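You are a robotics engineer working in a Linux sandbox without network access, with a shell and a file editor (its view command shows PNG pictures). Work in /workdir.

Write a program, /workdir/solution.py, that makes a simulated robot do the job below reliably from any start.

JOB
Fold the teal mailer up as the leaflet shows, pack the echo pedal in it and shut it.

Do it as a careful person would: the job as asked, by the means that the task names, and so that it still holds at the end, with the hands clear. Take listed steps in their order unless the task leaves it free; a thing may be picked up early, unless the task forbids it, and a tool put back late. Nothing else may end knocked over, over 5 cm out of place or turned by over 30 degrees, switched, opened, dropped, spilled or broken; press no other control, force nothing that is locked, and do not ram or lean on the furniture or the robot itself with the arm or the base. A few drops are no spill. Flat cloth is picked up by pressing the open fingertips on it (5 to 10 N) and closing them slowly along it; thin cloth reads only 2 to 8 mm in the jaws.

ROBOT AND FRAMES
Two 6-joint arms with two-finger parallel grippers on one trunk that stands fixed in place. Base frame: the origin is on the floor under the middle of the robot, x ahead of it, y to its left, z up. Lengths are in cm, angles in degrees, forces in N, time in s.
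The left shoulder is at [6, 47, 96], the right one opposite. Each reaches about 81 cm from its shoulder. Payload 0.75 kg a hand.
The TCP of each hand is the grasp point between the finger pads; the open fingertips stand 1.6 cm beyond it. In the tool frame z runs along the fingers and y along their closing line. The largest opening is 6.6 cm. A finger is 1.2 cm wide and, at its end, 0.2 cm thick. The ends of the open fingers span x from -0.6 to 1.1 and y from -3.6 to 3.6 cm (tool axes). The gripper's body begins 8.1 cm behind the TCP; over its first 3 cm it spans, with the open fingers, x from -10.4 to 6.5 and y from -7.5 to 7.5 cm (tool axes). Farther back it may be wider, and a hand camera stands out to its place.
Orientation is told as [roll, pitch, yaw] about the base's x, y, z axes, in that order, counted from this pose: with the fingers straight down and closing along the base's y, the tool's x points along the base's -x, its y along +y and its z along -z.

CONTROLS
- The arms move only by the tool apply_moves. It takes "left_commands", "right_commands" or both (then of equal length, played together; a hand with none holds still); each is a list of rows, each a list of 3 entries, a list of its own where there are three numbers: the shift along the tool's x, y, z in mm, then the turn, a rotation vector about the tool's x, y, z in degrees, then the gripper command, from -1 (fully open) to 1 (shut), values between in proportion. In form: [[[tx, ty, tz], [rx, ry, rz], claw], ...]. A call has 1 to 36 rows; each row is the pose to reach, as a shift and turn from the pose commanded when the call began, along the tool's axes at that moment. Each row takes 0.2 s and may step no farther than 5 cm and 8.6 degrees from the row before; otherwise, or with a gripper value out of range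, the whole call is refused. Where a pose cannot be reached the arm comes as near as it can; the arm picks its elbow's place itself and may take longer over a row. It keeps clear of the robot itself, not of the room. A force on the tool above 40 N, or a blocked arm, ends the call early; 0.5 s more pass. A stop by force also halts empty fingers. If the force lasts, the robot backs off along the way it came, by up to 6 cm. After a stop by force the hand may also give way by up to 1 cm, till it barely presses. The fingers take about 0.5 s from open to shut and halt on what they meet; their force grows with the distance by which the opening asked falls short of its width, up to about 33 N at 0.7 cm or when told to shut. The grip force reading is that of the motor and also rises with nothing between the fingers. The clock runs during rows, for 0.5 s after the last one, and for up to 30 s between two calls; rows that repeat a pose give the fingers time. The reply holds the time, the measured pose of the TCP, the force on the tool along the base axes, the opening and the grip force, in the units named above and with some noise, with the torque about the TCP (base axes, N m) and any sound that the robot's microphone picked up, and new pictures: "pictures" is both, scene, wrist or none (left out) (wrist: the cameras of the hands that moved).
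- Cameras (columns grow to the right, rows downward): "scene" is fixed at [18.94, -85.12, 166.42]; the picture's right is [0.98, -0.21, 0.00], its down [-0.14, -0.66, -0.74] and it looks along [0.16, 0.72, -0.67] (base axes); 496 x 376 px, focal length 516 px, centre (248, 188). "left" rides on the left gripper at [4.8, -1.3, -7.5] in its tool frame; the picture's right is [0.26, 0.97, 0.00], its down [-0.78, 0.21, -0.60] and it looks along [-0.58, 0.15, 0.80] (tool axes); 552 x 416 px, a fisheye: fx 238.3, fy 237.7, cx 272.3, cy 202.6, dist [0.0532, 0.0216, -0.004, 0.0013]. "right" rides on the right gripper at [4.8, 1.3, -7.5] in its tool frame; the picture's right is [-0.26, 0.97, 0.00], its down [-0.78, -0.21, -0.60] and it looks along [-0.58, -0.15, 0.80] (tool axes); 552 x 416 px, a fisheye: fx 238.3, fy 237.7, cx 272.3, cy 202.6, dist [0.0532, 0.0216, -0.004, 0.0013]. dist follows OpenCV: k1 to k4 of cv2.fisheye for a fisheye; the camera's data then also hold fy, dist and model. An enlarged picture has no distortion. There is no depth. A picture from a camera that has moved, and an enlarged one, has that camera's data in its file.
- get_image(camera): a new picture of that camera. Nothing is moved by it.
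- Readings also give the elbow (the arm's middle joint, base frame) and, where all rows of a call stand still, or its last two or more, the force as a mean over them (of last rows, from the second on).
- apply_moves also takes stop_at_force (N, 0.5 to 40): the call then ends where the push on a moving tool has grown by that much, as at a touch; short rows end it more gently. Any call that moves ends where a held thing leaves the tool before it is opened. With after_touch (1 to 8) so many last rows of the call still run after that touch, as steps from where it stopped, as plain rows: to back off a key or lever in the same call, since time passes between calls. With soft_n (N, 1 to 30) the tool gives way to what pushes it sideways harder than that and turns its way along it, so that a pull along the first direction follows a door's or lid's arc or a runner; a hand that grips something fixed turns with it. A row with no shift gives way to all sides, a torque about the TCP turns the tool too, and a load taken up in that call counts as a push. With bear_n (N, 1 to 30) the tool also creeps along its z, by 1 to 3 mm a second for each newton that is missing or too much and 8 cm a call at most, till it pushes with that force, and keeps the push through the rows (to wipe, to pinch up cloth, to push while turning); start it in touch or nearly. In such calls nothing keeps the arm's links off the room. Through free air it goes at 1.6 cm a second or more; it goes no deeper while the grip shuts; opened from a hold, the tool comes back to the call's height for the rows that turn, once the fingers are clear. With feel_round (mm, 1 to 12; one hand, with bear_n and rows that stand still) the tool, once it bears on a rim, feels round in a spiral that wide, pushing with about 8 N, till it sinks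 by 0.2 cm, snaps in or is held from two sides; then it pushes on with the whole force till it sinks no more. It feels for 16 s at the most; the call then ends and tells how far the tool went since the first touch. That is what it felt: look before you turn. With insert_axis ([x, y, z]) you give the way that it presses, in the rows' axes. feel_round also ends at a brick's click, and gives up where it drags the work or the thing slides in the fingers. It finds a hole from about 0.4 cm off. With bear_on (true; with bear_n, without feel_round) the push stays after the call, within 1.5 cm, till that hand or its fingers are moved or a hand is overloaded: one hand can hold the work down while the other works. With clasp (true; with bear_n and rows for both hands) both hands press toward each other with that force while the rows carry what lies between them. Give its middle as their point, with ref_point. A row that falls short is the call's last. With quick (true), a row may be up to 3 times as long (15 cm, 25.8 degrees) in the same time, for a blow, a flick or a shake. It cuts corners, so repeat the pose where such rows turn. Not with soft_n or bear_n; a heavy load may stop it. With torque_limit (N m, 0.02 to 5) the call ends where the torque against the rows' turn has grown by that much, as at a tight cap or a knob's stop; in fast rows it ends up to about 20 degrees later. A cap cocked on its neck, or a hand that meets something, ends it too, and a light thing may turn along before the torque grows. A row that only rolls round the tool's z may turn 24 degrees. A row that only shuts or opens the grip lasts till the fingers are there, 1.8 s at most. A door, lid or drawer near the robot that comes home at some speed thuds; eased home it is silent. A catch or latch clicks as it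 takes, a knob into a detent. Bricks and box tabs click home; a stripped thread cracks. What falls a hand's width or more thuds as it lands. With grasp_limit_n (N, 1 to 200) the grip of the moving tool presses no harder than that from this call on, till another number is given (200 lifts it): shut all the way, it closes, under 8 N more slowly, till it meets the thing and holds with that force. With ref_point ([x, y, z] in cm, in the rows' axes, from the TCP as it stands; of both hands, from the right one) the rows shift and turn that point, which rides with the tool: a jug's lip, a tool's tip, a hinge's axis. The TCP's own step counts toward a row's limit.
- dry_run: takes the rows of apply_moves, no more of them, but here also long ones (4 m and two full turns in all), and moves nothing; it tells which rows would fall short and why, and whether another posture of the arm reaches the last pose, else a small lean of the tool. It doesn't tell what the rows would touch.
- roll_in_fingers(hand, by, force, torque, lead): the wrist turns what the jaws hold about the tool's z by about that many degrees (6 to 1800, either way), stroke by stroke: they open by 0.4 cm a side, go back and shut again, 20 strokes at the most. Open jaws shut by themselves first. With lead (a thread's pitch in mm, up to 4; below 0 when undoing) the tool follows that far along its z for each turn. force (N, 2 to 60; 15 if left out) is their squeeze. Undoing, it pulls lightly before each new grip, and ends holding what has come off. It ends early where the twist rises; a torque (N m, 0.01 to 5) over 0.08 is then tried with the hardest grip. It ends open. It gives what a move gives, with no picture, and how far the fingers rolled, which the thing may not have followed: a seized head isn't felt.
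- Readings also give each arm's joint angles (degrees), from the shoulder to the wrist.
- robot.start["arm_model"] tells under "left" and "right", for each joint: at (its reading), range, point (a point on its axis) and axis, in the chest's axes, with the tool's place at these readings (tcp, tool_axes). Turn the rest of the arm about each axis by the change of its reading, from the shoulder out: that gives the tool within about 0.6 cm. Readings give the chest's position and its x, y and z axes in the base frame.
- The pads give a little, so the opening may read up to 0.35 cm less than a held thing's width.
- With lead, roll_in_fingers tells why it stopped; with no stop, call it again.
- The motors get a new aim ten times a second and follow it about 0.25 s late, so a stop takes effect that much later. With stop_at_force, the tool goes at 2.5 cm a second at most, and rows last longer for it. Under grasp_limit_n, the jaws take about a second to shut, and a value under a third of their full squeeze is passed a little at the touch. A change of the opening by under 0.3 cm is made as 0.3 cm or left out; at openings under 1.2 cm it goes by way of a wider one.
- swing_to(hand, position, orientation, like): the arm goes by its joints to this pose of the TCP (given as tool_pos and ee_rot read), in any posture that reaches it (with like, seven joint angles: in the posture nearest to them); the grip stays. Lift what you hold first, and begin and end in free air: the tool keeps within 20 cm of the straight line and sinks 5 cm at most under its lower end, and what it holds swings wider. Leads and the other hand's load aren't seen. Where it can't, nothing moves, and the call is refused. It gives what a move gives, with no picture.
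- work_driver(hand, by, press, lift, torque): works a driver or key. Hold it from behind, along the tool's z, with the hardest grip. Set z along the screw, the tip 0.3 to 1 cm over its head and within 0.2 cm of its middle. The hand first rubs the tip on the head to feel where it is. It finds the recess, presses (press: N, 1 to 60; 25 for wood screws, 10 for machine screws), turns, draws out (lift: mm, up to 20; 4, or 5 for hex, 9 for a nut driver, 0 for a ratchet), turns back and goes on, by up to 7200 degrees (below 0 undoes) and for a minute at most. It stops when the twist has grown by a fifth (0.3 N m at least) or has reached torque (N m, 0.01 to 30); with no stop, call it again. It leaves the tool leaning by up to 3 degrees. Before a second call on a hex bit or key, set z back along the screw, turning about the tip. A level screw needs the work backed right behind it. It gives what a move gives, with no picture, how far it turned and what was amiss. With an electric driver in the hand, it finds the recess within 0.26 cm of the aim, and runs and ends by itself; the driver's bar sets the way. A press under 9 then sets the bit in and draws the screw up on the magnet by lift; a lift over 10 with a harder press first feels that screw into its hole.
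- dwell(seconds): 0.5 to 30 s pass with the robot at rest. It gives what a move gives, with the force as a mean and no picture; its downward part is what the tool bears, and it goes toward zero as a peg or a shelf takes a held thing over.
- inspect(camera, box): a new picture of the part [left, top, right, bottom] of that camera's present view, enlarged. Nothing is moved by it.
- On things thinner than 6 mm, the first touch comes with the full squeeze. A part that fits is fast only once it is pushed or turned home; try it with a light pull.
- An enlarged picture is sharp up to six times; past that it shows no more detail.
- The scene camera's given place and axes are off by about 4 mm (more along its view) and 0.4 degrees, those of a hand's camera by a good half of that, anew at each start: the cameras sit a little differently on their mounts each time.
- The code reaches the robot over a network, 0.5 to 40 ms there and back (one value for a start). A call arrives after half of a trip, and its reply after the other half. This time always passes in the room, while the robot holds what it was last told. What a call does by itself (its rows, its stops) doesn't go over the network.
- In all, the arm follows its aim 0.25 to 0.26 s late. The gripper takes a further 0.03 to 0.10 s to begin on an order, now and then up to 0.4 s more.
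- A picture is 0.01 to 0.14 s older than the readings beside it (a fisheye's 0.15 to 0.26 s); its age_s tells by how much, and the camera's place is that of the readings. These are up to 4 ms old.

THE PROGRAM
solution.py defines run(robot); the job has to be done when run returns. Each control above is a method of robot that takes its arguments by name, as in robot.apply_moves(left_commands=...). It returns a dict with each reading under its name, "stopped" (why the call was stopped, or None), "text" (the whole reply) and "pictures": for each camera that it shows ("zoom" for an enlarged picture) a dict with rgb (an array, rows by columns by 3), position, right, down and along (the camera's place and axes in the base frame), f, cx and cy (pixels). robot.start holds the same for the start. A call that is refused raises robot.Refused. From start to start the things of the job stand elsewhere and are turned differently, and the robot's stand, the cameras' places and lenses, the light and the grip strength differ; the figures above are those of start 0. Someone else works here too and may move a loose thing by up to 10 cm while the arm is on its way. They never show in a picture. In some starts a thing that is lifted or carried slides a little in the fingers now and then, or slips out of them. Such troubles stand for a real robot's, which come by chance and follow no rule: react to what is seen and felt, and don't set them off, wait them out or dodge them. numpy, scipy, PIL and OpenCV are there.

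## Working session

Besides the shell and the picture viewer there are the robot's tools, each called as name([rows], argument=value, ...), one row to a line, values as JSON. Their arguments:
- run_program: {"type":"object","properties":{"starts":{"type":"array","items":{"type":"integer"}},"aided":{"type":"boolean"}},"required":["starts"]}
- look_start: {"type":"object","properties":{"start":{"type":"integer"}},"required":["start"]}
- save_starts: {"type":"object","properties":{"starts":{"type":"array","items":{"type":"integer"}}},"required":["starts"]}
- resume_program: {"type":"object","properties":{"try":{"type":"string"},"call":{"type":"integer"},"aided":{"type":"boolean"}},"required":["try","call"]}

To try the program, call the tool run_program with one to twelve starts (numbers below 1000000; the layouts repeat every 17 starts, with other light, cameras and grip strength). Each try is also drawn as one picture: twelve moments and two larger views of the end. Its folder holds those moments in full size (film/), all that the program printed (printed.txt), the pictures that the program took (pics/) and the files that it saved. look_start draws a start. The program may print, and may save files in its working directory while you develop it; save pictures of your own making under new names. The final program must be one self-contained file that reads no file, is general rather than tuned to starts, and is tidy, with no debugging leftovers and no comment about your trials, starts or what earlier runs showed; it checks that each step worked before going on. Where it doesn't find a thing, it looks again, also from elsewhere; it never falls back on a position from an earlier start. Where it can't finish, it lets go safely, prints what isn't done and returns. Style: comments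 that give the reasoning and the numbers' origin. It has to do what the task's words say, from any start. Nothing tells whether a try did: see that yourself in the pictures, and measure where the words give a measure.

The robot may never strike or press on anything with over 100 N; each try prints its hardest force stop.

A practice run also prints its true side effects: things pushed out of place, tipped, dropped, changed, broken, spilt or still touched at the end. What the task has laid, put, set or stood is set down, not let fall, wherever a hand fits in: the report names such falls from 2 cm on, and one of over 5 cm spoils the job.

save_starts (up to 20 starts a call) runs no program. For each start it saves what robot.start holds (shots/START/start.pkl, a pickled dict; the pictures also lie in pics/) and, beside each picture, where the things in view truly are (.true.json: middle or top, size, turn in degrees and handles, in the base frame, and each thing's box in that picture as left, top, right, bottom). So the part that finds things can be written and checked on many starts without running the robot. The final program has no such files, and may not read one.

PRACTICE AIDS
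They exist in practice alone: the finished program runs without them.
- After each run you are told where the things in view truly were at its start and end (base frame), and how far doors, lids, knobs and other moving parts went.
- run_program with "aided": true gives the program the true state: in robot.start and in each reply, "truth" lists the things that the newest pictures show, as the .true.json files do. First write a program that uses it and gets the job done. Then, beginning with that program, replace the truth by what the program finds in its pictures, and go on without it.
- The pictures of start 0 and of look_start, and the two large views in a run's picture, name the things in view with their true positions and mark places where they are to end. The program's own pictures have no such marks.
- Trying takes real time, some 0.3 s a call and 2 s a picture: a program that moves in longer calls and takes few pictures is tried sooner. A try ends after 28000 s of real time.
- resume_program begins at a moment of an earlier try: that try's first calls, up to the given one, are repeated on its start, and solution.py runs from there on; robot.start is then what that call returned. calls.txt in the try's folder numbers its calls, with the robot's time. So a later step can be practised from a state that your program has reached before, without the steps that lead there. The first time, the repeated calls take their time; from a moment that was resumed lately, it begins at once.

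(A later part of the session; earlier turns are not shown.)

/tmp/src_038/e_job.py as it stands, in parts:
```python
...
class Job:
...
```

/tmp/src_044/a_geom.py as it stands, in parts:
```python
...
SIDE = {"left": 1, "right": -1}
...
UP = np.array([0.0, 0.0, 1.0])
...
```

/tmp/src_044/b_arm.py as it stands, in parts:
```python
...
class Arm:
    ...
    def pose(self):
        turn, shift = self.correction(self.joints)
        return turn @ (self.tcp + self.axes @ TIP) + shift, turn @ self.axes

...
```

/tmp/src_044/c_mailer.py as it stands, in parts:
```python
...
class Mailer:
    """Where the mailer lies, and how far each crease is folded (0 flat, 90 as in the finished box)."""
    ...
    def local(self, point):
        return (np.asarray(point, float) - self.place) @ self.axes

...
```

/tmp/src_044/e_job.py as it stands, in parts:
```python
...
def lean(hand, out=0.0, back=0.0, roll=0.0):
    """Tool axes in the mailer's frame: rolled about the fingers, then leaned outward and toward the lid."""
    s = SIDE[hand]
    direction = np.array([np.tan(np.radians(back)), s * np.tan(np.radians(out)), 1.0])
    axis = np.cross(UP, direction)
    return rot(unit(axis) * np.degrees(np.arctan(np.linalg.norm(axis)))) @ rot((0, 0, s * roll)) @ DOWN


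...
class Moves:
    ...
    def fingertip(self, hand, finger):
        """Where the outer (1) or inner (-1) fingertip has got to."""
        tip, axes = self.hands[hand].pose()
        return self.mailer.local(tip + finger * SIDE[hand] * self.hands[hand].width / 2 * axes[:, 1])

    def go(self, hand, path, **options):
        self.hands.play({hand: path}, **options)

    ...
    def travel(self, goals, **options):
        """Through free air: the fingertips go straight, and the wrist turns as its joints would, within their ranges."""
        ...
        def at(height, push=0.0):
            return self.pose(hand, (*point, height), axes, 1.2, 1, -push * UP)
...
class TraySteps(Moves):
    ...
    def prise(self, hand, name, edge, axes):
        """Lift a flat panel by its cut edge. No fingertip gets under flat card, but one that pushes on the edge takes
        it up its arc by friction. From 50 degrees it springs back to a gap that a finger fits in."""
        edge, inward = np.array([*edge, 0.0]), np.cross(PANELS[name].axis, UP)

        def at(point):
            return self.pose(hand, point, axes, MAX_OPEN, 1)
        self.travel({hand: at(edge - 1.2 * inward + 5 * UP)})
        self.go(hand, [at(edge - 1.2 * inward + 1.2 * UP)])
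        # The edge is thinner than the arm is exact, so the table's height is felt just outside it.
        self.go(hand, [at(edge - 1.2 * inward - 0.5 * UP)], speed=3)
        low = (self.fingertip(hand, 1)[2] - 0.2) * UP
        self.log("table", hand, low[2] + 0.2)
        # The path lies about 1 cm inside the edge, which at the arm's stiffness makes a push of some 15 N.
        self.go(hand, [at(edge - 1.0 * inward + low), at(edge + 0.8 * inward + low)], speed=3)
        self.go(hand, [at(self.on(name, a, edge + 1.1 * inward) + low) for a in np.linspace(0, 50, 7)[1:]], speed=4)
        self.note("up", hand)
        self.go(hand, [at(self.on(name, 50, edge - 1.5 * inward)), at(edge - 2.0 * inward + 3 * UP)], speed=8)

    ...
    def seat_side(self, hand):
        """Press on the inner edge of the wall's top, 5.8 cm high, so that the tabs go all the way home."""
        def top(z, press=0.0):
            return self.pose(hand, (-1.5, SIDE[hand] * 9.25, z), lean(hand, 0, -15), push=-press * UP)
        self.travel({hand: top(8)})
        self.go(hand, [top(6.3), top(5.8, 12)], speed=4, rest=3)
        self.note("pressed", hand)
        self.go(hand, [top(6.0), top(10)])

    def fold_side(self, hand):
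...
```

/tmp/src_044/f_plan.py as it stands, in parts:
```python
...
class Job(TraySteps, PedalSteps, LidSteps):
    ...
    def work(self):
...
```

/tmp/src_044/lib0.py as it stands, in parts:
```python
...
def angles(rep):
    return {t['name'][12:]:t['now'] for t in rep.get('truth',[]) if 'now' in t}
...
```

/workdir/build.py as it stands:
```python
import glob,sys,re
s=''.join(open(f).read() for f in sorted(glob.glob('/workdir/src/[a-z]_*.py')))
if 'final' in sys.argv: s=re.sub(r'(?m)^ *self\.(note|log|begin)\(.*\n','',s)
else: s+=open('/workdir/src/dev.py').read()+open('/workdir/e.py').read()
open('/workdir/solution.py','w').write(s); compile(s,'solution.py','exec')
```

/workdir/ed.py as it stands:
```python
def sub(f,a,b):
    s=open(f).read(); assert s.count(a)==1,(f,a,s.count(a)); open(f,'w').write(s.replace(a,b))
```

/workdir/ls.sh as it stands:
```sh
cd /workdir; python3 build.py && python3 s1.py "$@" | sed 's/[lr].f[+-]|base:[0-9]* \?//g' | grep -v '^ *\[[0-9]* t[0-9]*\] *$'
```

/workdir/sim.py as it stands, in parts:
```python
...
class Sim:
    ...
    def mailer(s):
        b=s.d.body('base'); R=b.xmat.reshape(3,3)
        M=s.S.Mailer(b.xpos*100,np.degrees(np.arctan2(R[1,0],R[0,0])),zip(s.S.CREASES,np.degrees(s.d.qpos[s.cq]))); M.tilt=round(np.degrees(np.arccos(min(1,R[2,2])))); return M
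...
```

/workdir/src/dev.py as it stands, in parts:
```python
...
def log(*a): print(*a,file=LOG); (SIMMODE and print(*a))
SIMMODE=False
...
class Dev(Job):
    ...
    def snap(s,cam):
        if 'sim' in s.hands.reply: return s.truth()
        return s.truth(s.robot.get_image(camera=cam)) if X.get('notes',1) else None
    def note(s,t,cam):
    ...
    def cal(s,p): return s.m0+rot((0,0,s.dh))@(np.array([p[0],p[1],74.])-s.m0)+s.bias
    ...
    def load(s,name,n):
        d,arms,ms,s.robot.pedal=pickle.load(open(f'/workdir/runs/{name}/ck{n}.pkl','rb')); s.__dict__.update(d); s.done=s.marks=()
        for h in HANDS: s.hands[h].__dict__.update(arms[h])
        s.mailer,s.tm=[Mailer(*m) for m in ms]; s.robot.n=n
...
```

run_program(starts=[20259,20407], aided=true)

```text
start 20259: the program ran to its end; ended at 474 s after 305 calls; force stops 0; side effects: none; picture: runs/047_start20259/film.png
truly, at the start (base frame, cm): teal mailer middle [34.1, -3.5, 74.1], turned -79.0 degrees; echo pedal middle [60.2, -23.5, 76.1], turned 91.0 degrees; teal mailer inside top [34.5, -3.4, 74.3], turned -79.0 degrees; teal mailer left outer wall middle [31.8, 8.9, 74.1], turned to -0.0 degrees (shut 90.0, open 0.0); teal mailer left wall top middle [31.2, 11.9, 74.1], turned to 0.0 degrees (shut 90.0, open 0.0); teal mailer left inner wall middle [30.6, 14.9, 74.1], turned to 0.0 degrees (shut 90.0, open 0.0); teal mailer left back ear middle [40.2, 10.0, 74.1], turned to 0.0 degrees (shut 90.0, open 0.0); teal mailer left front ear middle [23.5, 6.8, 74.1], turned to -0.0 degrees (shut 90.0, open 0.0); teal mailer back wall middle [42.6, -1.9, 74.1], turned to -0.0 degrees (shut 90.0, open 0.0); teal mailer left lid wing middle [49.1, 10.2, 74.1], turned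 to 0.0 degrees (shut 90.0, open 0.0); teal mailer front wall middle [25.6, -5.1, 74.1], turned to 0.0 degrees (shut 90.0, open 0.0); teal mailer lid middle [50.9, -0.3, 74.1], turned to -0.0 degrees (shut 90.0, open 0.0); teal mailer right inner wall middle [37.5, -21.9, 74.1], turned to 0.0 degrees (shut 90.0, open 0.0); teal mailer right wall top middle [37.0, -18.9, 74.1], turned to 0.0 degrees (shut 90.0, open 0.0); teal mailer right front ear middle [27.9, -16.9, 74.1], turned to -0.0 degrees (shut 90.0, open 0.0); teal mailer right outer wall middle [36.4, -15.9, 74.1], turned to -0.0 degrees (shut 90.0, open 0.0)
truly, at the end (base frame, cm): teal mailer middle [36.5, 3.0, 74.1], turned -91.0 degrees; echo pedal middle [60.2, -23.5, 76.1], turned 91.0 degrees; teal mailer inside top [36.9, 3.0, 74.3], turned -91.0 degrees; teal mailer left lid wing middle [43.4, 13.6, 85.5], turned to 1.4 degrees (shut 90.0, open 0.0); teal mailer right lid wing middle [43.0, -7.8, 85.5], turned to 0.1 degrees (shut 90.0, open 0.0); teal mailer left wall top middle [36.7, 12.6, 79.7], turned to 82.6 degrees (shut 90.0, open 0.0); teal mailer right wall top middle [36.3, -6.5, 79.7], turned to 88.2 degrees (shut 90.0, open 0.0); teal mailer right outer wall middle [36.3, -6.8, 76.9], turned to 89.5 degrees (shut 90.0, open 0.0); teal mailer left outer wall middle [36.7, 12.9, 76.9], turned to 89.5 degrees (shut 90.0, open 0.0); teal mailer left inner wall middle [36.7, 12.2, 77.0], turned to 96.6 degrees (shut 90.0, open 0.0); teal mailer right inner wall middle [36.3, -6.1, 77.0], turned to 91.0 degrees (shut 90.0, open 0.0); teal mailer tuck flap middle [43.8, 2.9, 93.5], turned to -0.0 degrees (shut 90.0, open 0.0); teal mailer lid middle [43.2, 2.9, 85.4], turned to 0.7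 degrees (shut 90.0, open 0.0); teal mailer front wall middle [30.6, 3.2, 76.9], turned to 89.5 degrees (shut 90.0, open 0.0); teal mailer back wall middle [42.6, 2.9, 76.9], turned to 85.3 degrees (shut 90.0, open 0.0)
truly, parts that move: teal mailer left outer wall turns from 90 (shut) to 0 (open) degrees: -0 at the start, -0.1 to 90.4 on the way, 89.5 at the end; teal mailer left wall top turns from 90 (shut) to 0 (open) degrees: 0 at the start, 0 to 90.4 on the way, 82.6 at the end; teal mailer left inner wall turns from 90 (shut) to 0 (open) degrees: 0 at the start, 0 to 110.9 on the way, 96.6 at the end; teal mailer left back ear turns from 90 (shut) to 0 (open) degrees: 0 at the start, -18.3 to 151 on the way, 89.5 at the end; teal mailer left front ear turns from 90 (shut) to 0 (open) degrees: -0 at the start, -20 to 148.3 on the way, 89.5 at the end; teal mailer back wall turns from 90 (shut) to 0 (open) degrees: -0 at the start, -0 to 141.7 on the way, 85.3 at the end; teal mailer left lid wing turns from 90 (shut) to 0 (open) degrees: 0 at the start, 0 to 8.1 on the way, 1.4 at the end; teal mailer front wall turns from 90 (shut) to 0 (open) degrees: 0 at the start, -0.1 to 141.6 on the way, 89.5 at the end
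FAIL SystemError('end') 12 ('roll the right side wall',)

start 20407: the program ran to its end; ended at 473 s after 305 calls; force stops 0; side effects: none; picture: runs/047_start20407/film.png
truly, at the start (base frame, cm): teal mailer middle [31.0, -0.5, 74.1], turned -85.0 degrees; echo pedal middle [52.3, -21.7, 76.1], turned -93.0 degrees; teal mailer inside top [31.4, -0.4, 74.3], turned -85.0 degrees; teal mailer left back ear middle [38.5, 12.3, 74.1], turned to 0.0 degrees (shut 90.0, open 0.0); teal mailer left outer wall middle [29.9, 12.1, 74.1], turned to -0.0 degrees (shut 90.0, open 0.0); teal mailer left wall top middle [29.7, 15.2, 74.1], turned to 0.0 degrees (shut 90.0, open 0.0); teal mailer right inner wall middle [32.5, -19.1, 74.1], turned to 0.0 degrees (shut 90.0, open 0.0); teal mailer back wall middle [39.6, 0.2, 74.1], turned to -0.0 degrees (shut 90.0, open 0.0); teal mailer right wall top middle [32.3, -16.1, 74.1], turned to 0.0 degrees (shut 90.0, open 0.0); teal mailer left inner wall middle [29.4, 18.2, 74.1], turned to 0.0 degrees (shut 90.0, open 0.0); teal mailer right back ear middle [40.5, -11.8, 74.1], turned to 0.0 degrees (shut 90.0, open 0.0); teal mailer right outer wall middle [32.0, -13.0, 74.1], turned to -0.0 degrees (shut 90.0, open 0.0); teal mailer left lid wing middle [47.3, 11.6, 74.1], turned to 0.0 degrees (shut 90.0, open 0.0); teal mailer left front ear middle [21.5, 10.9, 74.1], turned to -0.0 degrees (shut 90.0, open 0.0); teal mailer lid middle [48.1, 0.9, 74.1], turned to -0.0 degrees (shut 90.0, open 0.0); teal mailer front wall middle [22.4, -1.2, 74.1], turned to 0.0 degrees (shut 90.0, open 0.0)
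truly, at the end (base frame, cm): teal mailer middle [36.8, 2.4, 74.1], turned -93.0 degrees; echo pedal middle [52.3, -21.7, 76.1], turned -93.0 degrees; teal mailer inside top [37.2, 2.4, 74.3], turned -93.0 degrees; teal mailer right lid wing middle [43.0, -8.7, 85.5], turned to 0.1 degrees (shut 90.0, open 0.0); teal mailer left lid wing middle [44.0, 12.7, 85.5], turned to 1.4 degrees (shut 90.0, open 0.0); teal mailer right wall top middle [36.3, -7.1, 79.7], turned to 88.9 degrees (shut 90.0, open 0.0); teal mailer left wall top middle [37.3, 11.9, 79.7], turned to 85.9 degrees (shut 90.0, open 0.0); teal mailer right outer wall middle [36.3, -7.5, 76.9], turned to 89.5 degrees (shut 90.0, open 0.0); teal mailer right inner wall middle [36.3, -6.7, 77.0], turned to 90.4 degrees (shut 90.0, open 0.0); teal mailer tuck flap middle [44.1, 2.0, 93.5], turned to -0.0 degrees (shut 90.0, open 0.0); teal mailer left outer wall middle [37.3, 12.2, 76.9], turned to 89.5 degrees (shut 90.0, open 0.0); teal mailer left inner wall middle [37.3, 11.5, 77.0], turned to 93.3 degrees (shut 90.0, open 0.0); teal mailer lid middle [43.5, 2.0, 85.4], turned to 0.7 degrees (shut 90.0, open 0.0); teal mailer front wall middle [30.9, 2.7, 76.9], turned to 89.5 degrees (shut 90.0, open 0.0); teal mailer back wall middle [42.9, 2.1, 76.9], turned to 85.4 degrees (shut 90.0, open 0.0); mailer leaflet middle [74.2, 3.7, 87.3], turned -100.0 degrees
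truly, parts that move: teal mailer left back ear turns from 90 (shut) to 0 (open) degrees: 0 at the start, -20.8 to 149.8 on the way, 89.5 at the end; teal mailer left outer wall turns from 90 (shut) to 0 (open) degrees: -0 at the start, -0.1 to 90.5 on the way, 89.5 at the end; teal mailer left wall top turns from 90 (shut) to 0 (open) degrees: 0 at the start, 0 to 95.6 on the way, 85.9 at the end; teal mailer right inner wall turns from 90 (shut) to 0 (open) degrees: 0 at the start, 0 to 109.7 on the way, 90.4 at the end; teal mailer back wall turns from 90 (shut) to 0 (open) degrees: -0 at the start, -0 to 143.2 on the way, 85.4 at the end; teal mailer right wall top turns from 90 (shut) to 0 (open) degrees: 0 at the start, 0 to 95.7 on the way, 88.9 at the end; teal mailer left inner wall turns from 90 (shut) to 0 (open) degrees: 0 at the start, 0 to 111.4 on the way, 93.3 at the end; teal mailer right back ear turns from 90 (shut) to 0 (open) degrees: 0 at the start, -15.1 to 150.8 on the way, 89.5 at the end
FAIL SystemError('end') 12 ('roll the right side wall',)
```

```bash
cd /workdir; for d in runs/047_*; do echo $d; grep -E " T |STOP|heard|slid|table|^cal \[" $d/notes.txt | sed 's/  */ /g' | grep -v -E "16.2 1.2 ?\]| 17\. 3\. " | cut -c1-150; ls $d | grep ck | tr '\n' ' '; done
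```

```text
runs/047_start20259
cal [33.97 -3.66 h10.3] [-0.11 -0.2 -0.39] -0.27 (array([ 60.1 , -23.81, 73.61]), np.float64(90.79270026000951))
 T 49 prise goal [ 8.3 16.2 -0.5] at [ 8.2 16.1 0.28] true [ 8.22 16.09 0.28] F [-6 8 18] l.be0 l.fe0
table left 0.2782760852685726
 T 51 prise goal [ 8.3 14.2 0.08] at [ 8.56 14.96 0.3 ] true [ 8.57 14.94 0.3 ] F [-2 9 1] l.be0 l.fe0
 T 53 prise goal [ 8.29 12.44 3.52] at [ 8.88 13.58 3.79] true [ 8.59 13.72 3.79] F [-4 12 9] l.be39 l.fe0
 T 98 prise goal [-8.3 16.2 -0.5] at [-8.3 16.25 0.29] true [-8.4 16.26 0.29] F [-7 7 18] l.be3 l.fe1
table left 0.2908885371382013
 T 100 prise goal [-8.3 14.2 0.09] at [-8.03 14.9 0.32] true [-8.12 14.94 0.32] F [-2 7 3] l.be3 l.fe1
 T 102 prise goal [-8.32 12.44 3.51] at [-8.12 12.61 3.47] true [-8.22 12.66 3.47] F [-1 0 -2] l.be3 l.fe49
 257 slid back84 l.W78 l.I102 w0.87
 heard 260 click, click
 T 261 seat_side goal [-1.5 9.25 5.8 ] at [-1.58 9.12 6.22] true [-1.97 8.99 6.22] F [-1 2 13] l.W83 r.W1
 T 264 seat_side goal [-1.5 9.25 10. ] at [-1.64 9.07 9.88] true [-2.03 8.92 9.88] F [ 2 -2 -2] l.W83 r.W1
 heard 292 click, click
 293 slid r.W81 r.I99 w0.90
 T 297 seat_side goal [-1.5 -9.25 5.8 ] at [-1.53 -9.29 6.2 ] true [-1.96 -9.32 6.2 ] F [-1 -3 14] l.W83 r.W88
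 T 300 seat_side goal [-1.5 -9.25 10. ] at [-1.63 -9.33 9.78] true [-2.04 -9.37 9.78] F [ 0 -2 -2] l.W83 r.W88
ck122.pkl ck135.pkl ck155.pkl ck175.pkl ck188.pkl ck208.pkl ck228.pkl ck24.pkl ck269.pkl ck305.pkl ck37.pkl ck73.pkl ck86.pkl runs/047_start20407
cal [30.87 -0.37 h4.7] [-0.12 0.09 -0.21] 0.04 (array([ 52.34, -21.56, 73.79]), np.float64(87.68952703863363))
 T 49 prise goal [ 8.3 16.2 -0.5] at [ 8.49 16.13 0.29] true [ 8.56 16.16 0.29] F [-4 5 12] l.be0 l.fe0
table left 0.28761122022764596
 T 51 prise goal [ 8.3 14.2 0.09] at [ 8.5 14.75 0.3 ] true [ 8.57 14.8 0.3 ] F [-1 7 6] l.be0 l.fe0
 T 53 prise goal [ 8.3 12.44 3.52] at [ 8.74 13.3 3.66] true [ 8.59 13.63 3.66] F [-3 12 8] l.be38 l.fe0
 T 98 prise goal [-8.3 16.2 -0.5] at [-8.53 16.38 0.29] true [-8.49 16.37 0.29] F [-14 6 15] l.be3 l.fe1
table left 0.28595274275674853
 T 100 prise goal [-8.3 14.2 0.09] at [-8. 14.8 0.33] true [-7.97 14.82 0.33] F [-1 4 0] l.be3 l.fe1
 T 102 prise goal [-8.33 12.44 3.49] at [-8.08 12.73 3.81] true [-8.1 12.82 3.81] F [-1 2 2] l.be3 l.fe48
 heard 256 click, click
 257 slid l.W80 l.I101 w0.86
 T 261 seat_side goal [-1.5 9.25 5.8 ] at [-1.57 9.3 6.1 ] true [-1.85 9.11 6.1 ] F [-2 3 17] l.W86 r.W1
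 T 264 seat_side goal [-1.5 9.25 10. ] at [-1.53 9.24 10.02] true [-1.81 9.05 10.02] F [ 4 -5 0] l.W86 r.W1
 heard 292 click, click
 293 slid r.W80 r.I100 w0.86
 T 297 seat_side goal [-1.5 -9.25 5.8 ] at [-1.54 -9.31 6.09] true [-1.6 -9.28 6.09] F [-1 0 13] l.W86 r.W89
 T 300 seat_side goal [-1.5 -9.25 10. ] at [-1.65 -9.34 9.91] true [-1.69 -9.31 9.91] F [ 1 0 -2] l.W86 r.W89
ck122.pkl ck135.pkl ck155.pkl ck175.pkl ck188.pkl ck208.pkl ck228.pkl ck24.pkl ck269.pkl ck305.pkl ck37.pkl ck73.pkl ck86.pkl 
```

```bash
cd /workdir; cat > e.py <<'EOF'
SIM=dict(place=(35.9,0),heading=-27,mu_card=.7,mu_finger=1.5,pedal=(57,-21.4,9))
TRIALS={'left':[(9.25,12,0),(9.25,12,0),(9.55,12,0),(8.95,12,0),(9.25,20,0),(9.25,12,90)],'right':[(9.75,12,0),(9.5,12,0),(8.75,12,0),(9.0,12,0),(9.25,12,0),(9.25,20,0)]}
def seat(J,hand):
    for v,F,roll in TRIALS[hand]:
        def top(z,press=0.): return J.pose(hand,(-1.5,SIDE[hand]*v,z),lean(hand,0,-15,-roll),push=-press*UP)
        J.travel({hand:top(8)}); J.go(hand,[top(6.3),top(5.8,F)],speed=4,rest=3)
        m=J.snap(hand); t=Mailer(J.cal(m.place),m.heading+J.dh); f=J.hands[hand].pose()[0]; Fr=J.F(hand)
        J.go(hand,[top(6.0),top(9)]); m2=J.snap(hand)
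        log('  T',hand,v,F,roll,'at',J.mailer.local(f),'true',t.local(f),'F',Fr,f"W{m.angles[hand+' top']:.1f} O{m.angles[hand+' outer']:.1f} -> {m2.angles[hand+' top']:.1f}")
Dev.seat_side=seat
_ob=Dev.begin
def b(J,name):
    if 'pack' in name: raise SystemError('end')
    _ob(J,name)
Dev.begin=b
def steps(J):
    if not SIMMODE: J.load('047_start20259',228)
    J.work()
EOF
python3 build.py; sh ls.sh 2>&1 | grep -E " T |FAIL|STOP" | sed 's/  */ /g' | cut -c1-130; sed -n 228p runs/047_start20259/calls.txt
```

```text
 T left 9.25 12 0 at [-1.57 9.23 5.87] true [-1.93 9.28 5.86] F [ 0 0 12] W95.0 O90.5 -> 93.8
 T left 9.25 12 0 at [-1.62 9.21 5.87] true [-1.98 9.27 5.86] F [ 0 0 12] W95.0 O90.5 -> 93.2
 T left 9.55 12 0 at [-1.61 9.51 5.9 ] true [-1.98 9.57 5.89] F [ 0 0 13] W94.5 O90.5 -> 93.2
 T left 8.95 12 0 at [-1.6 8.99 5.7 ] true [-1.96 9.05 5.69] F [ 0 0 12] W96.2 O89.5 -> 94.6
 T left 9.25 20 0 at [-1.61 9.2 5.86] true [-1.98 9.26 5.85] F [ 0 0 17] W95.3 O90.5 -> 93.6
 T left 9.25 12 90 at [0.16 9.16 7.54] true [1.06 8.92 7.53] F [ 7 6 16] W85.2 O89.2 -> 85.0
 T right 9.75 12 0 at [-1.62 -9.7 5.91] true [-1.73 -9.71 5.9 ] F [ 0 0 14] W90.4 O90.6 -> 90.0
 T right 9.5 12 0 at [-1.55 -9.49 5.89] true [-1.67 -9.5 5.88] F [ 0 0 13] W94.6 O90.5 -> 93.1
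 T right 8.75 12 0 at [-1.67 -8.81 5.29] true [-1.78 -8.82 5.28] F [0 2 1] W95.7 O89.2 -> 93.9
 T right 9.0 12 0 at [-1.63 -9.01 5.7 ] true [-1.71 -9. 5.69] F [ 0 0 12] W95.9 O89.9 -> 93.7
 T right 9.25 12 0 at [-1.62 -9.21 5.86] true [-1.71 -9.2 5.85] F [ 0 0 12] W95.0 O90.5 -> 93.5
 T right 9.25 20 0 at [-1.64 -9.18 5.85] true [-1.74 -9.18 5.84] F [ 0 0 17] W95.4 O90.5 -> 93.6
FAIL SystemError('end') 12 ('roll the right side wall',)
228 353.4 s get_image
```

```bash
cd /workdir; sed -i 's/,(9.25,12,90)\]/,(9.25,26,0)]/' e.py; python3 build.py
```

```text
(no output)
```

resume_program(try="047_start20259", call=228, aided=true)

```text
start 20259: the program ran to its end; ended at 533 s after 125 calls; force stops 1, the hardest at 44 N; side effects: none; picture: runs/048_start20259/film.png
truly, at the start (base frame, cm): teal mailer middle [34.1, -3.5, 74.1], turned -79.0 degrees; echo pedal middle [60.2, -23.5, 76.1], turned 91.0 degrees; teal mailer inside top [34.5, -3.4, 74.3], turned -79.0 degrees; teal mailer left outer wall middle [31.8, 8.9, 74.1], turned to -0.0 degrees (shut 90.0, open 0.0); teal mailer left wall top middle [31.2, 11.9, 74.1], turned to 0.0 degrees (shut 90.0, open 0.0); teal mailer left inner wall middle [30.6, 14.9, 74.1], turned to 0.0 degrees (shut 90.0, open 0.0); teal mailer left back ear middle [40.2, 10.0, 74.1], turned to 0.0 degrees (shut 90.0, open 0.0); teal mailer left front ear middle [23.5, 6.8, 74.1], turned to -0.0 degrees (shut 90.0, open 0.0); teal mailer back wall middle [42.6, -1.9, 74.1], turned to -0.0 degrees (shut 90.0, open 0.0); teal mailer left lid wing middle [49.1, 10.2, 74.1], turned to 0.0 degrees (shut 90.0, open 0.0); teal mailer front wall middle [25.6, -5.1, 74.1], turned to 0.0 degrees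 (shut 90.0, open 0.0); teal mailer lid middle [50.9, -0.3, 74.1], turned to -0.0 degrees (shut 90.0, open 0.0); teal mailer right inner wall middle [37.5, -21.9, 74.1], turned to 0.0 degrees (shut 90.0, open 0.0); teal mailer right wall top middle [37.0, -18.9, 74.1], turned to 0.0 degrees (shut 90.0, open 0.0); teal mailer right front ear middle [27.9, -16.9, 74.1], turned to -0.0 degrees (shut 90.0, open 0.0); teal mailer right outer wall middle [36.4, -15.9, 74.1], turned to -0.0 degrees (shut 90.0, open 0.0)
truly, at the end (base frame, cm): teal mailer middle [36.1, 3.5, 74.1], turned -93.0 degrees; echo pedal middle [60.2, -23.5, 76.1], turned 91.0 degrees; teal mailer inside top [36.5, 3.4, 74.3], turned -93.0 degrees; teal mailer right lid wing middle [42.1, -7.6, 85.5], turned to 0.1 degrees (shut 90.0, open 0.0); teal mailer left lid wing middle [43.3, 13.8, 85.5], turned to 1.3 degrees (shut 90.0, open 0.0); teal mailer left wall top middle [36.7, 13.0, 79.6], turned to 92.6 degrees (shut 90.0, open 0.0); teal mailer right wall top middle [35.5, -6.0, 79.6], turned to 93.5 degrees (shut 90.0, open 0.0); teal mailer left outer wall middle [36.7, 13.3, 76.9], turned to 89.5 degrees (shut 90.0, open 0.0); teal mailer tuck flap middle [43.3, 3.0, 93.5], turned to -0.0 degrees (shut 90.0, open 0.0); teal mailer right outer wall middle [35.5, -6.4, 76.9], turned to 89.5 degrees (shut 90.0, open 0.0); teal mailer left inner wall middle [36.6, 12.6, 76.9], turned to 86.6 degrees (shut 90.0, open 0.0); teal mailer right inner wall middle [35.6, -5.7, 76.9], turned to 85.8 degrees (shut 90.0, open 0.0); teal mailer left back ear middle [40.1, 12.8, 77.0], turned to 89.5 degrees (shut 90.0, open 0.0); teal mailer lid middle [42.8, 3.1, 85.4], turned to 0.5 degrees (shut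 90.0, open 0.0); teal mailer front wall middle [30.2, 3.8, 76.9], turned to 89.7 degrees (shut 90.0, open 0.0); teal mailer back wall middle [42.2, 3.1, 76.9], turned to 85.8 degrees (shut 90.0, open 0.0)
truly, parts that move: teal mailer left outer wall turns from 90 (shut) to 0 (open) degrees: -0 at the start, -0.1 to 90.5 on the way, 89.5 at the end; teal mailer left wall top turns from 90 (shut) to 0 (open) degrees: 0 at the start, 0 to 92.7 on the way, 92.6 at the end; teal mailer left inner wall turns from 90 (shut) to 0 (open) degrees: 0 at the start, 0 to 110.4 on the way, 86.6 at the end; teal mailer left back ear turns from 90 (shut) to 0 (open) degrees: 0 at the start, -18.3 to 151 on the way, 89.5 at the end; teal mailer left front ear turns from 90 (shut) to 0 (open) degrees: -0 at the start, -20 to 148.3 on the way, 89.5 at the end; teal mailer back wall turns from 90 (shut) to 0 (open) degrees: -0 at the start, -0 to 141.7 on the way, 85.8 at the end; teal mailer left lid wing turns from 90 (shut) to 0 (open) degrees: 0 at the start, 0 to 8.3 on the way, 1.3 at the end; teal mailer front wall turns from 90 (shut) to 0 (open) degrees: 0 at the start, -0.1 to 141.6 on the way, 89.7 at the end
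Interrupted while trying to roll the left side wall: stopped in row 10 (left hand): the force on the tool passed its limit at 44 N (the readings are from after the stop); the commanded pose is now the measured one
FAIL SystemError('end') 2 ('roll the right side wall',)
```

```bash
cd /workdir; grep -E " T |STOP|heard|slid|over|shut" runs/048_*/notes.txt | sed 's/  */ /g' | cut -c1-130
```

```text
 252 over [36.3 2.8 h-3] l.O90 l.W81 l.I33 l.fe90 l.be94 w4.46
 255 shut [36.1 3.0 h-2] l.W70 l.I110 l.be90 l[-0.1 0.1 -0.6]F[ 4 -5 -5] w0.92
 257 slid back84 l.W78 l.I103 w0.87
 heard 260 click, click
 T left 9.25 12 0 at [-1.51 9.24 6.21] true [-1.93 9.04 6.21] F [-2 4 13] W84.8 O90.4 -> 84.7
 T left 9.25 12 0 at [-1.65 9.17 6.05] true [-2.08 8.96 6.05] F [-2 1 10] W86.6 O89.7 -> 86.6
 T left 9.55 12 0 at [-1.57 9.5 6.2 ] true [-2. 9.28 6.2 ] F [-4 1 17] W86.7 O90.5 -> 86.6
 T left 8.95 12 0 at [-1.68 8.91 5.41] true [-2.1 8.7 5.41] F [ 0 -2 3] W86.6 O89.5 -> 86.6
 T left 9.25 20 0 at [-1.44 9.25 6.16] true [-1.86 9.02 6.16] F [-1 3 23] W90.5 O90.5 -> 89.9
 STOP 285 stopped in row 10 (left hand): the force on the tool passed its limit at 44 N (the readings are from after the
 312 over [36.3 3.7 h-2] r.O90 r.W95 r.I15 r.fe90 w4.67
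 315 shut [36.1 3.5 h-3] r.W70 r.I110 r[-0.4 -0.1 -0.6]F[-1 0 -5] w0.92
 heard 316 click, click
 317 slid r.W80 r.I100 w0.90
 T right 9.75 12 0 at [-1.64 -9.93 6.05] true [-1.82 -9.87 6.05] F [ 0 -4 13] W81.4 O90.4 -> 81.5
 T right 9.5 12 0 at [-1.61 -9.5 6.23] true [-1.8 -9.44 6.23] F [ 0 0 15] W84.6 O90.5 -> 84.6
 T right 8.75 12 0 at [-1.78 -8.81 5.57] true [-1.96 -8.75 5.57] F [3 7 8] W85.0 O89.5 -> 85.0
 T right 9.0 12 0 at [-1.62 -9.01 5.94] true [-1.71 -8.89 5.94] F [-4 -8 14] W93.9 O90.5 -> 92.7
 T right 9.25 12 0 at [-1.58 -9.35 6.17] true [-1.69 -9.24 6.17] F [-3 -8 17] W93.6 O90.5 -> 93.3
 T right 9.25 20 0 at [-1.61 -9.24 6.12] true [-1.72 -9.13 6.12] F [-1 -2 22] W94.1 O90.5 -> 93.5
```

```bash
cd /workdir; for d in 043_start13800 044_start20370 044_start20407; do echo $d; awk '$1>=41 && $1<=52 {printf "%s %s %s; ",$1,$2,$4}' runs/$d/calls.txt; echo; done; python3 - <<'EOF'
import pickle,glob,numpy as np
# table-feeling call in logged aided runs: number of rows and force at its end
for d in sorted(glob.glob('runs/047_*')):
    log=pickle.load(open(d+'/log.pkl','rb'))
    for i in range(43,54):
        n,k,r=log[i]
        if n=='apply_moves': print(d[-5:],i,{a:len(v) for a,v in k.items()},r['left_wrist_force'],round(r['t'],1))
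F=[]
for d in sorted(glob.glob('runs/040_*')):
    log=pickle.load(open(d+'/log.pkl','rb'))
    for i in range(44,50):
        n,k,r=log[i]
        if n=='apply_moves' and len(k.get('left_commands',()))==5: F.append(round(float(np.linalg.norm(r['left_wrist_force'])))); break
print(F)
EOF
```

```text
043_start13800
41 46.6 get_image; 42 46.7 get_image; 43 48.3 apply_moves; 44 50.1 apply_moves; 45 52.6 apply_moves; 46 54.0 apply_moves; 47 55.5 apply_moves; 48 56.7 apply_moves; 49 59.5 apply_moves; 50 60.2 swing_to; 51 60.9 swing_to; 52 63.7 apply_moves; 
044_start20370
41 44.4 get_image; 42 44.5 get_image; 43 46.1 apply_moves; 44 47.8 apply_moves; 45 50.3 apply_moves; 46 51.7 apply_moves; 47 53.1 apply_moves; 48 54.2 apply_moves; 49 57.0 apply_moves; 50 57.7 swing_to; 51 58.4 swing_to; 52 61.2 apply_moves; 
044_start20407
41 45.3 get_image; 42 45.4 get_image; 43 47.0 apply_moves; 44 48.7 apply_moves; 45 51.3 apply_moves; 46 52.6 apply_moves; 47 54.1 apply_moves; 48 55.2 apply_moves; 49 58.2 apply_moves; 50 58.9 swing_to; 51 59.6 swing_to; 52 62.4 apply_moves; 
20259 43 {'right_commands': 5} [-1.1, -0.4, -1.4] 47.4
20259 44 {'right_commands': 6} [-1.1, 0.0, -3.4] 49.1
20259 45 {'left_commands': 10} [3.8, -0.3, -0.8] 51.6
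20259 46 {'left_commands': 4} [2.1, -0.8, -1.1] 52.9
20259 48 {'left_commands': 5} [-6.5, 7.6, 18.0] 54.5
20259 50 {'left_commands': 7} [-1.8, 9.0, 1.1] 56.4
20259 52 {'left_commands': 8} [-3.8, 11.6, 8.8] 58.6
20407 43 {'right_commands': 5} [-0.8, -0.8, 0.3] 46.7
20407 44 {'right_commands': 6} [-1.8, 0.5, 0.1] 48.4
20407 45 {'left_commands': 10} [-2.4, 1.9, -0.4] 51.0
20407 46 {'left_commands': 4} [0.2, 0.0, -0.8] 52.3
20407 48 {'left_commands': 5} [-3.9, 5.0, 11.9] 53.8
20407 50 {'left_commands': 7} [-1.4, 7.3, 6.1] 55.8
20407 52 {'left_commands': 8} [-3.5, 12.0, 8.0] 57.9
[16, 11, 16, 15, 22, 20, 24, 18, 19, 24, 25, 17]
```

```bash
cd /workdir; cat > /tmp/p3.py <<'EOF'
import sys; sys.path.insert(0,'/workdir')
from ed import sub
sub('src/e_job.py','''        # The edge is thinner than the arm is exact, so the table's height is felt just outside it.
        self.go(hand, [at(edge - 1.2 * inward - 0.5 * UP)], speed=3)
''','''        # The edge is thinner than the arm is exact, so the table's height is felt just outside it. The leaning
        # fingertip touches with its corner, 0.3 cm early, and the 0.4 cm that are left make a light push.
        self.go(hand, [at(edge - 1.2 * inward - 0.1 * UP)], speed=2)
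''')
sub('src/e_job.py','''        """Press on the inner edge of the wall's top, 5.8 cm high, so that the tabs go all the way home."""
        def top(z, press=0.0):
            return self.pose(hand, (-1.5, SIDE[hand] * 9.25, z), lean(hand, 0, -15), push=-press * UP)
        self.travel({hand: top(8)})
        self.go(hand, [top(6.3), top(5.8, 12)], speed=4, rest=3)
        self.note("pressed", hand)
        self.go(hand, [top(6.0), top(10)])
''','''        """Press on the wall's top, 5.8 cm high, so that the tabs go all the way home. The push tells most just at the
        top's inner edge (v = 9.0). The arm is less exact than that, so it is given there and a little short of it."""
        def top(v, z, press=0.0):
            return self.pose(hand, (-1.5, SIDE[hand] * v, z), lean(hand, 0, -15), push=-press * UP)
        for v in (9.25, 9.0):
            self.travel({hand: top(v, 8)})
            self.go(hand, [top(v, 6.3), top(v, 5.8, 15)], speed=4, rest=3)
            self.note("pressed", hand)
            self.go(hand, [top(v, 6.0), top(v, 10)])
''')
EOF
python3 /tmp/p3.py
cat > e.py <<'EOF'
SIM=dict(place=(35.9,0),heading=-27,mu_card=.7,mu_finger=1.5,pedal=(57,-21.4,9))
def g(J,hand,path,**k):
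    who=sys._getframe(1).f_code.co_name
    Job.go(J,hand,path,**k)
    if who=='prise' and k.get('speed')==2 or who=='seat_side' and k.get('rest'): log('  T',who,J.fingertip(hand,1),J.F(hand))
Dev.go=g
def steps(J):
    J.work()
EOF
python3 build.py; sh ls.sh 2>&1 | grep -E " T |FAIL|DONE|STOP|pressed| up " | sed 's/  */ /g' | cut -c1-130
```

```text
 T prise [ 8.34 16.21 0.07] [0 0 1]
 25 up l.be38 l[0.7 1.2 0.2]F[-1 11 8] w6.63
 T prise [-8.26 16.24 0.07] [0 0 1]
 54 up l.fe38 l[0.5 1.3 0.2]F[ 0 10 7] w6.63
 T seat_side [-1.57 9.15 5.87] [ 0 0 14]
 155 pressed l.W95 l.I84 w-0.15
 T seat_side [-1.57 8.92 5.84] [ 0 0 13]
 158 pressed w-0.15
 T seat_side [-1.54 -9.14 5.86] [ 0 0 13]
 179 pressed r.W95 r.I84 r.be91 w-0.15
 T seat_side [-1.57 -8.95 5.69] [ 0 0 20]
 182 pressed w-0.15
DONE 17
```

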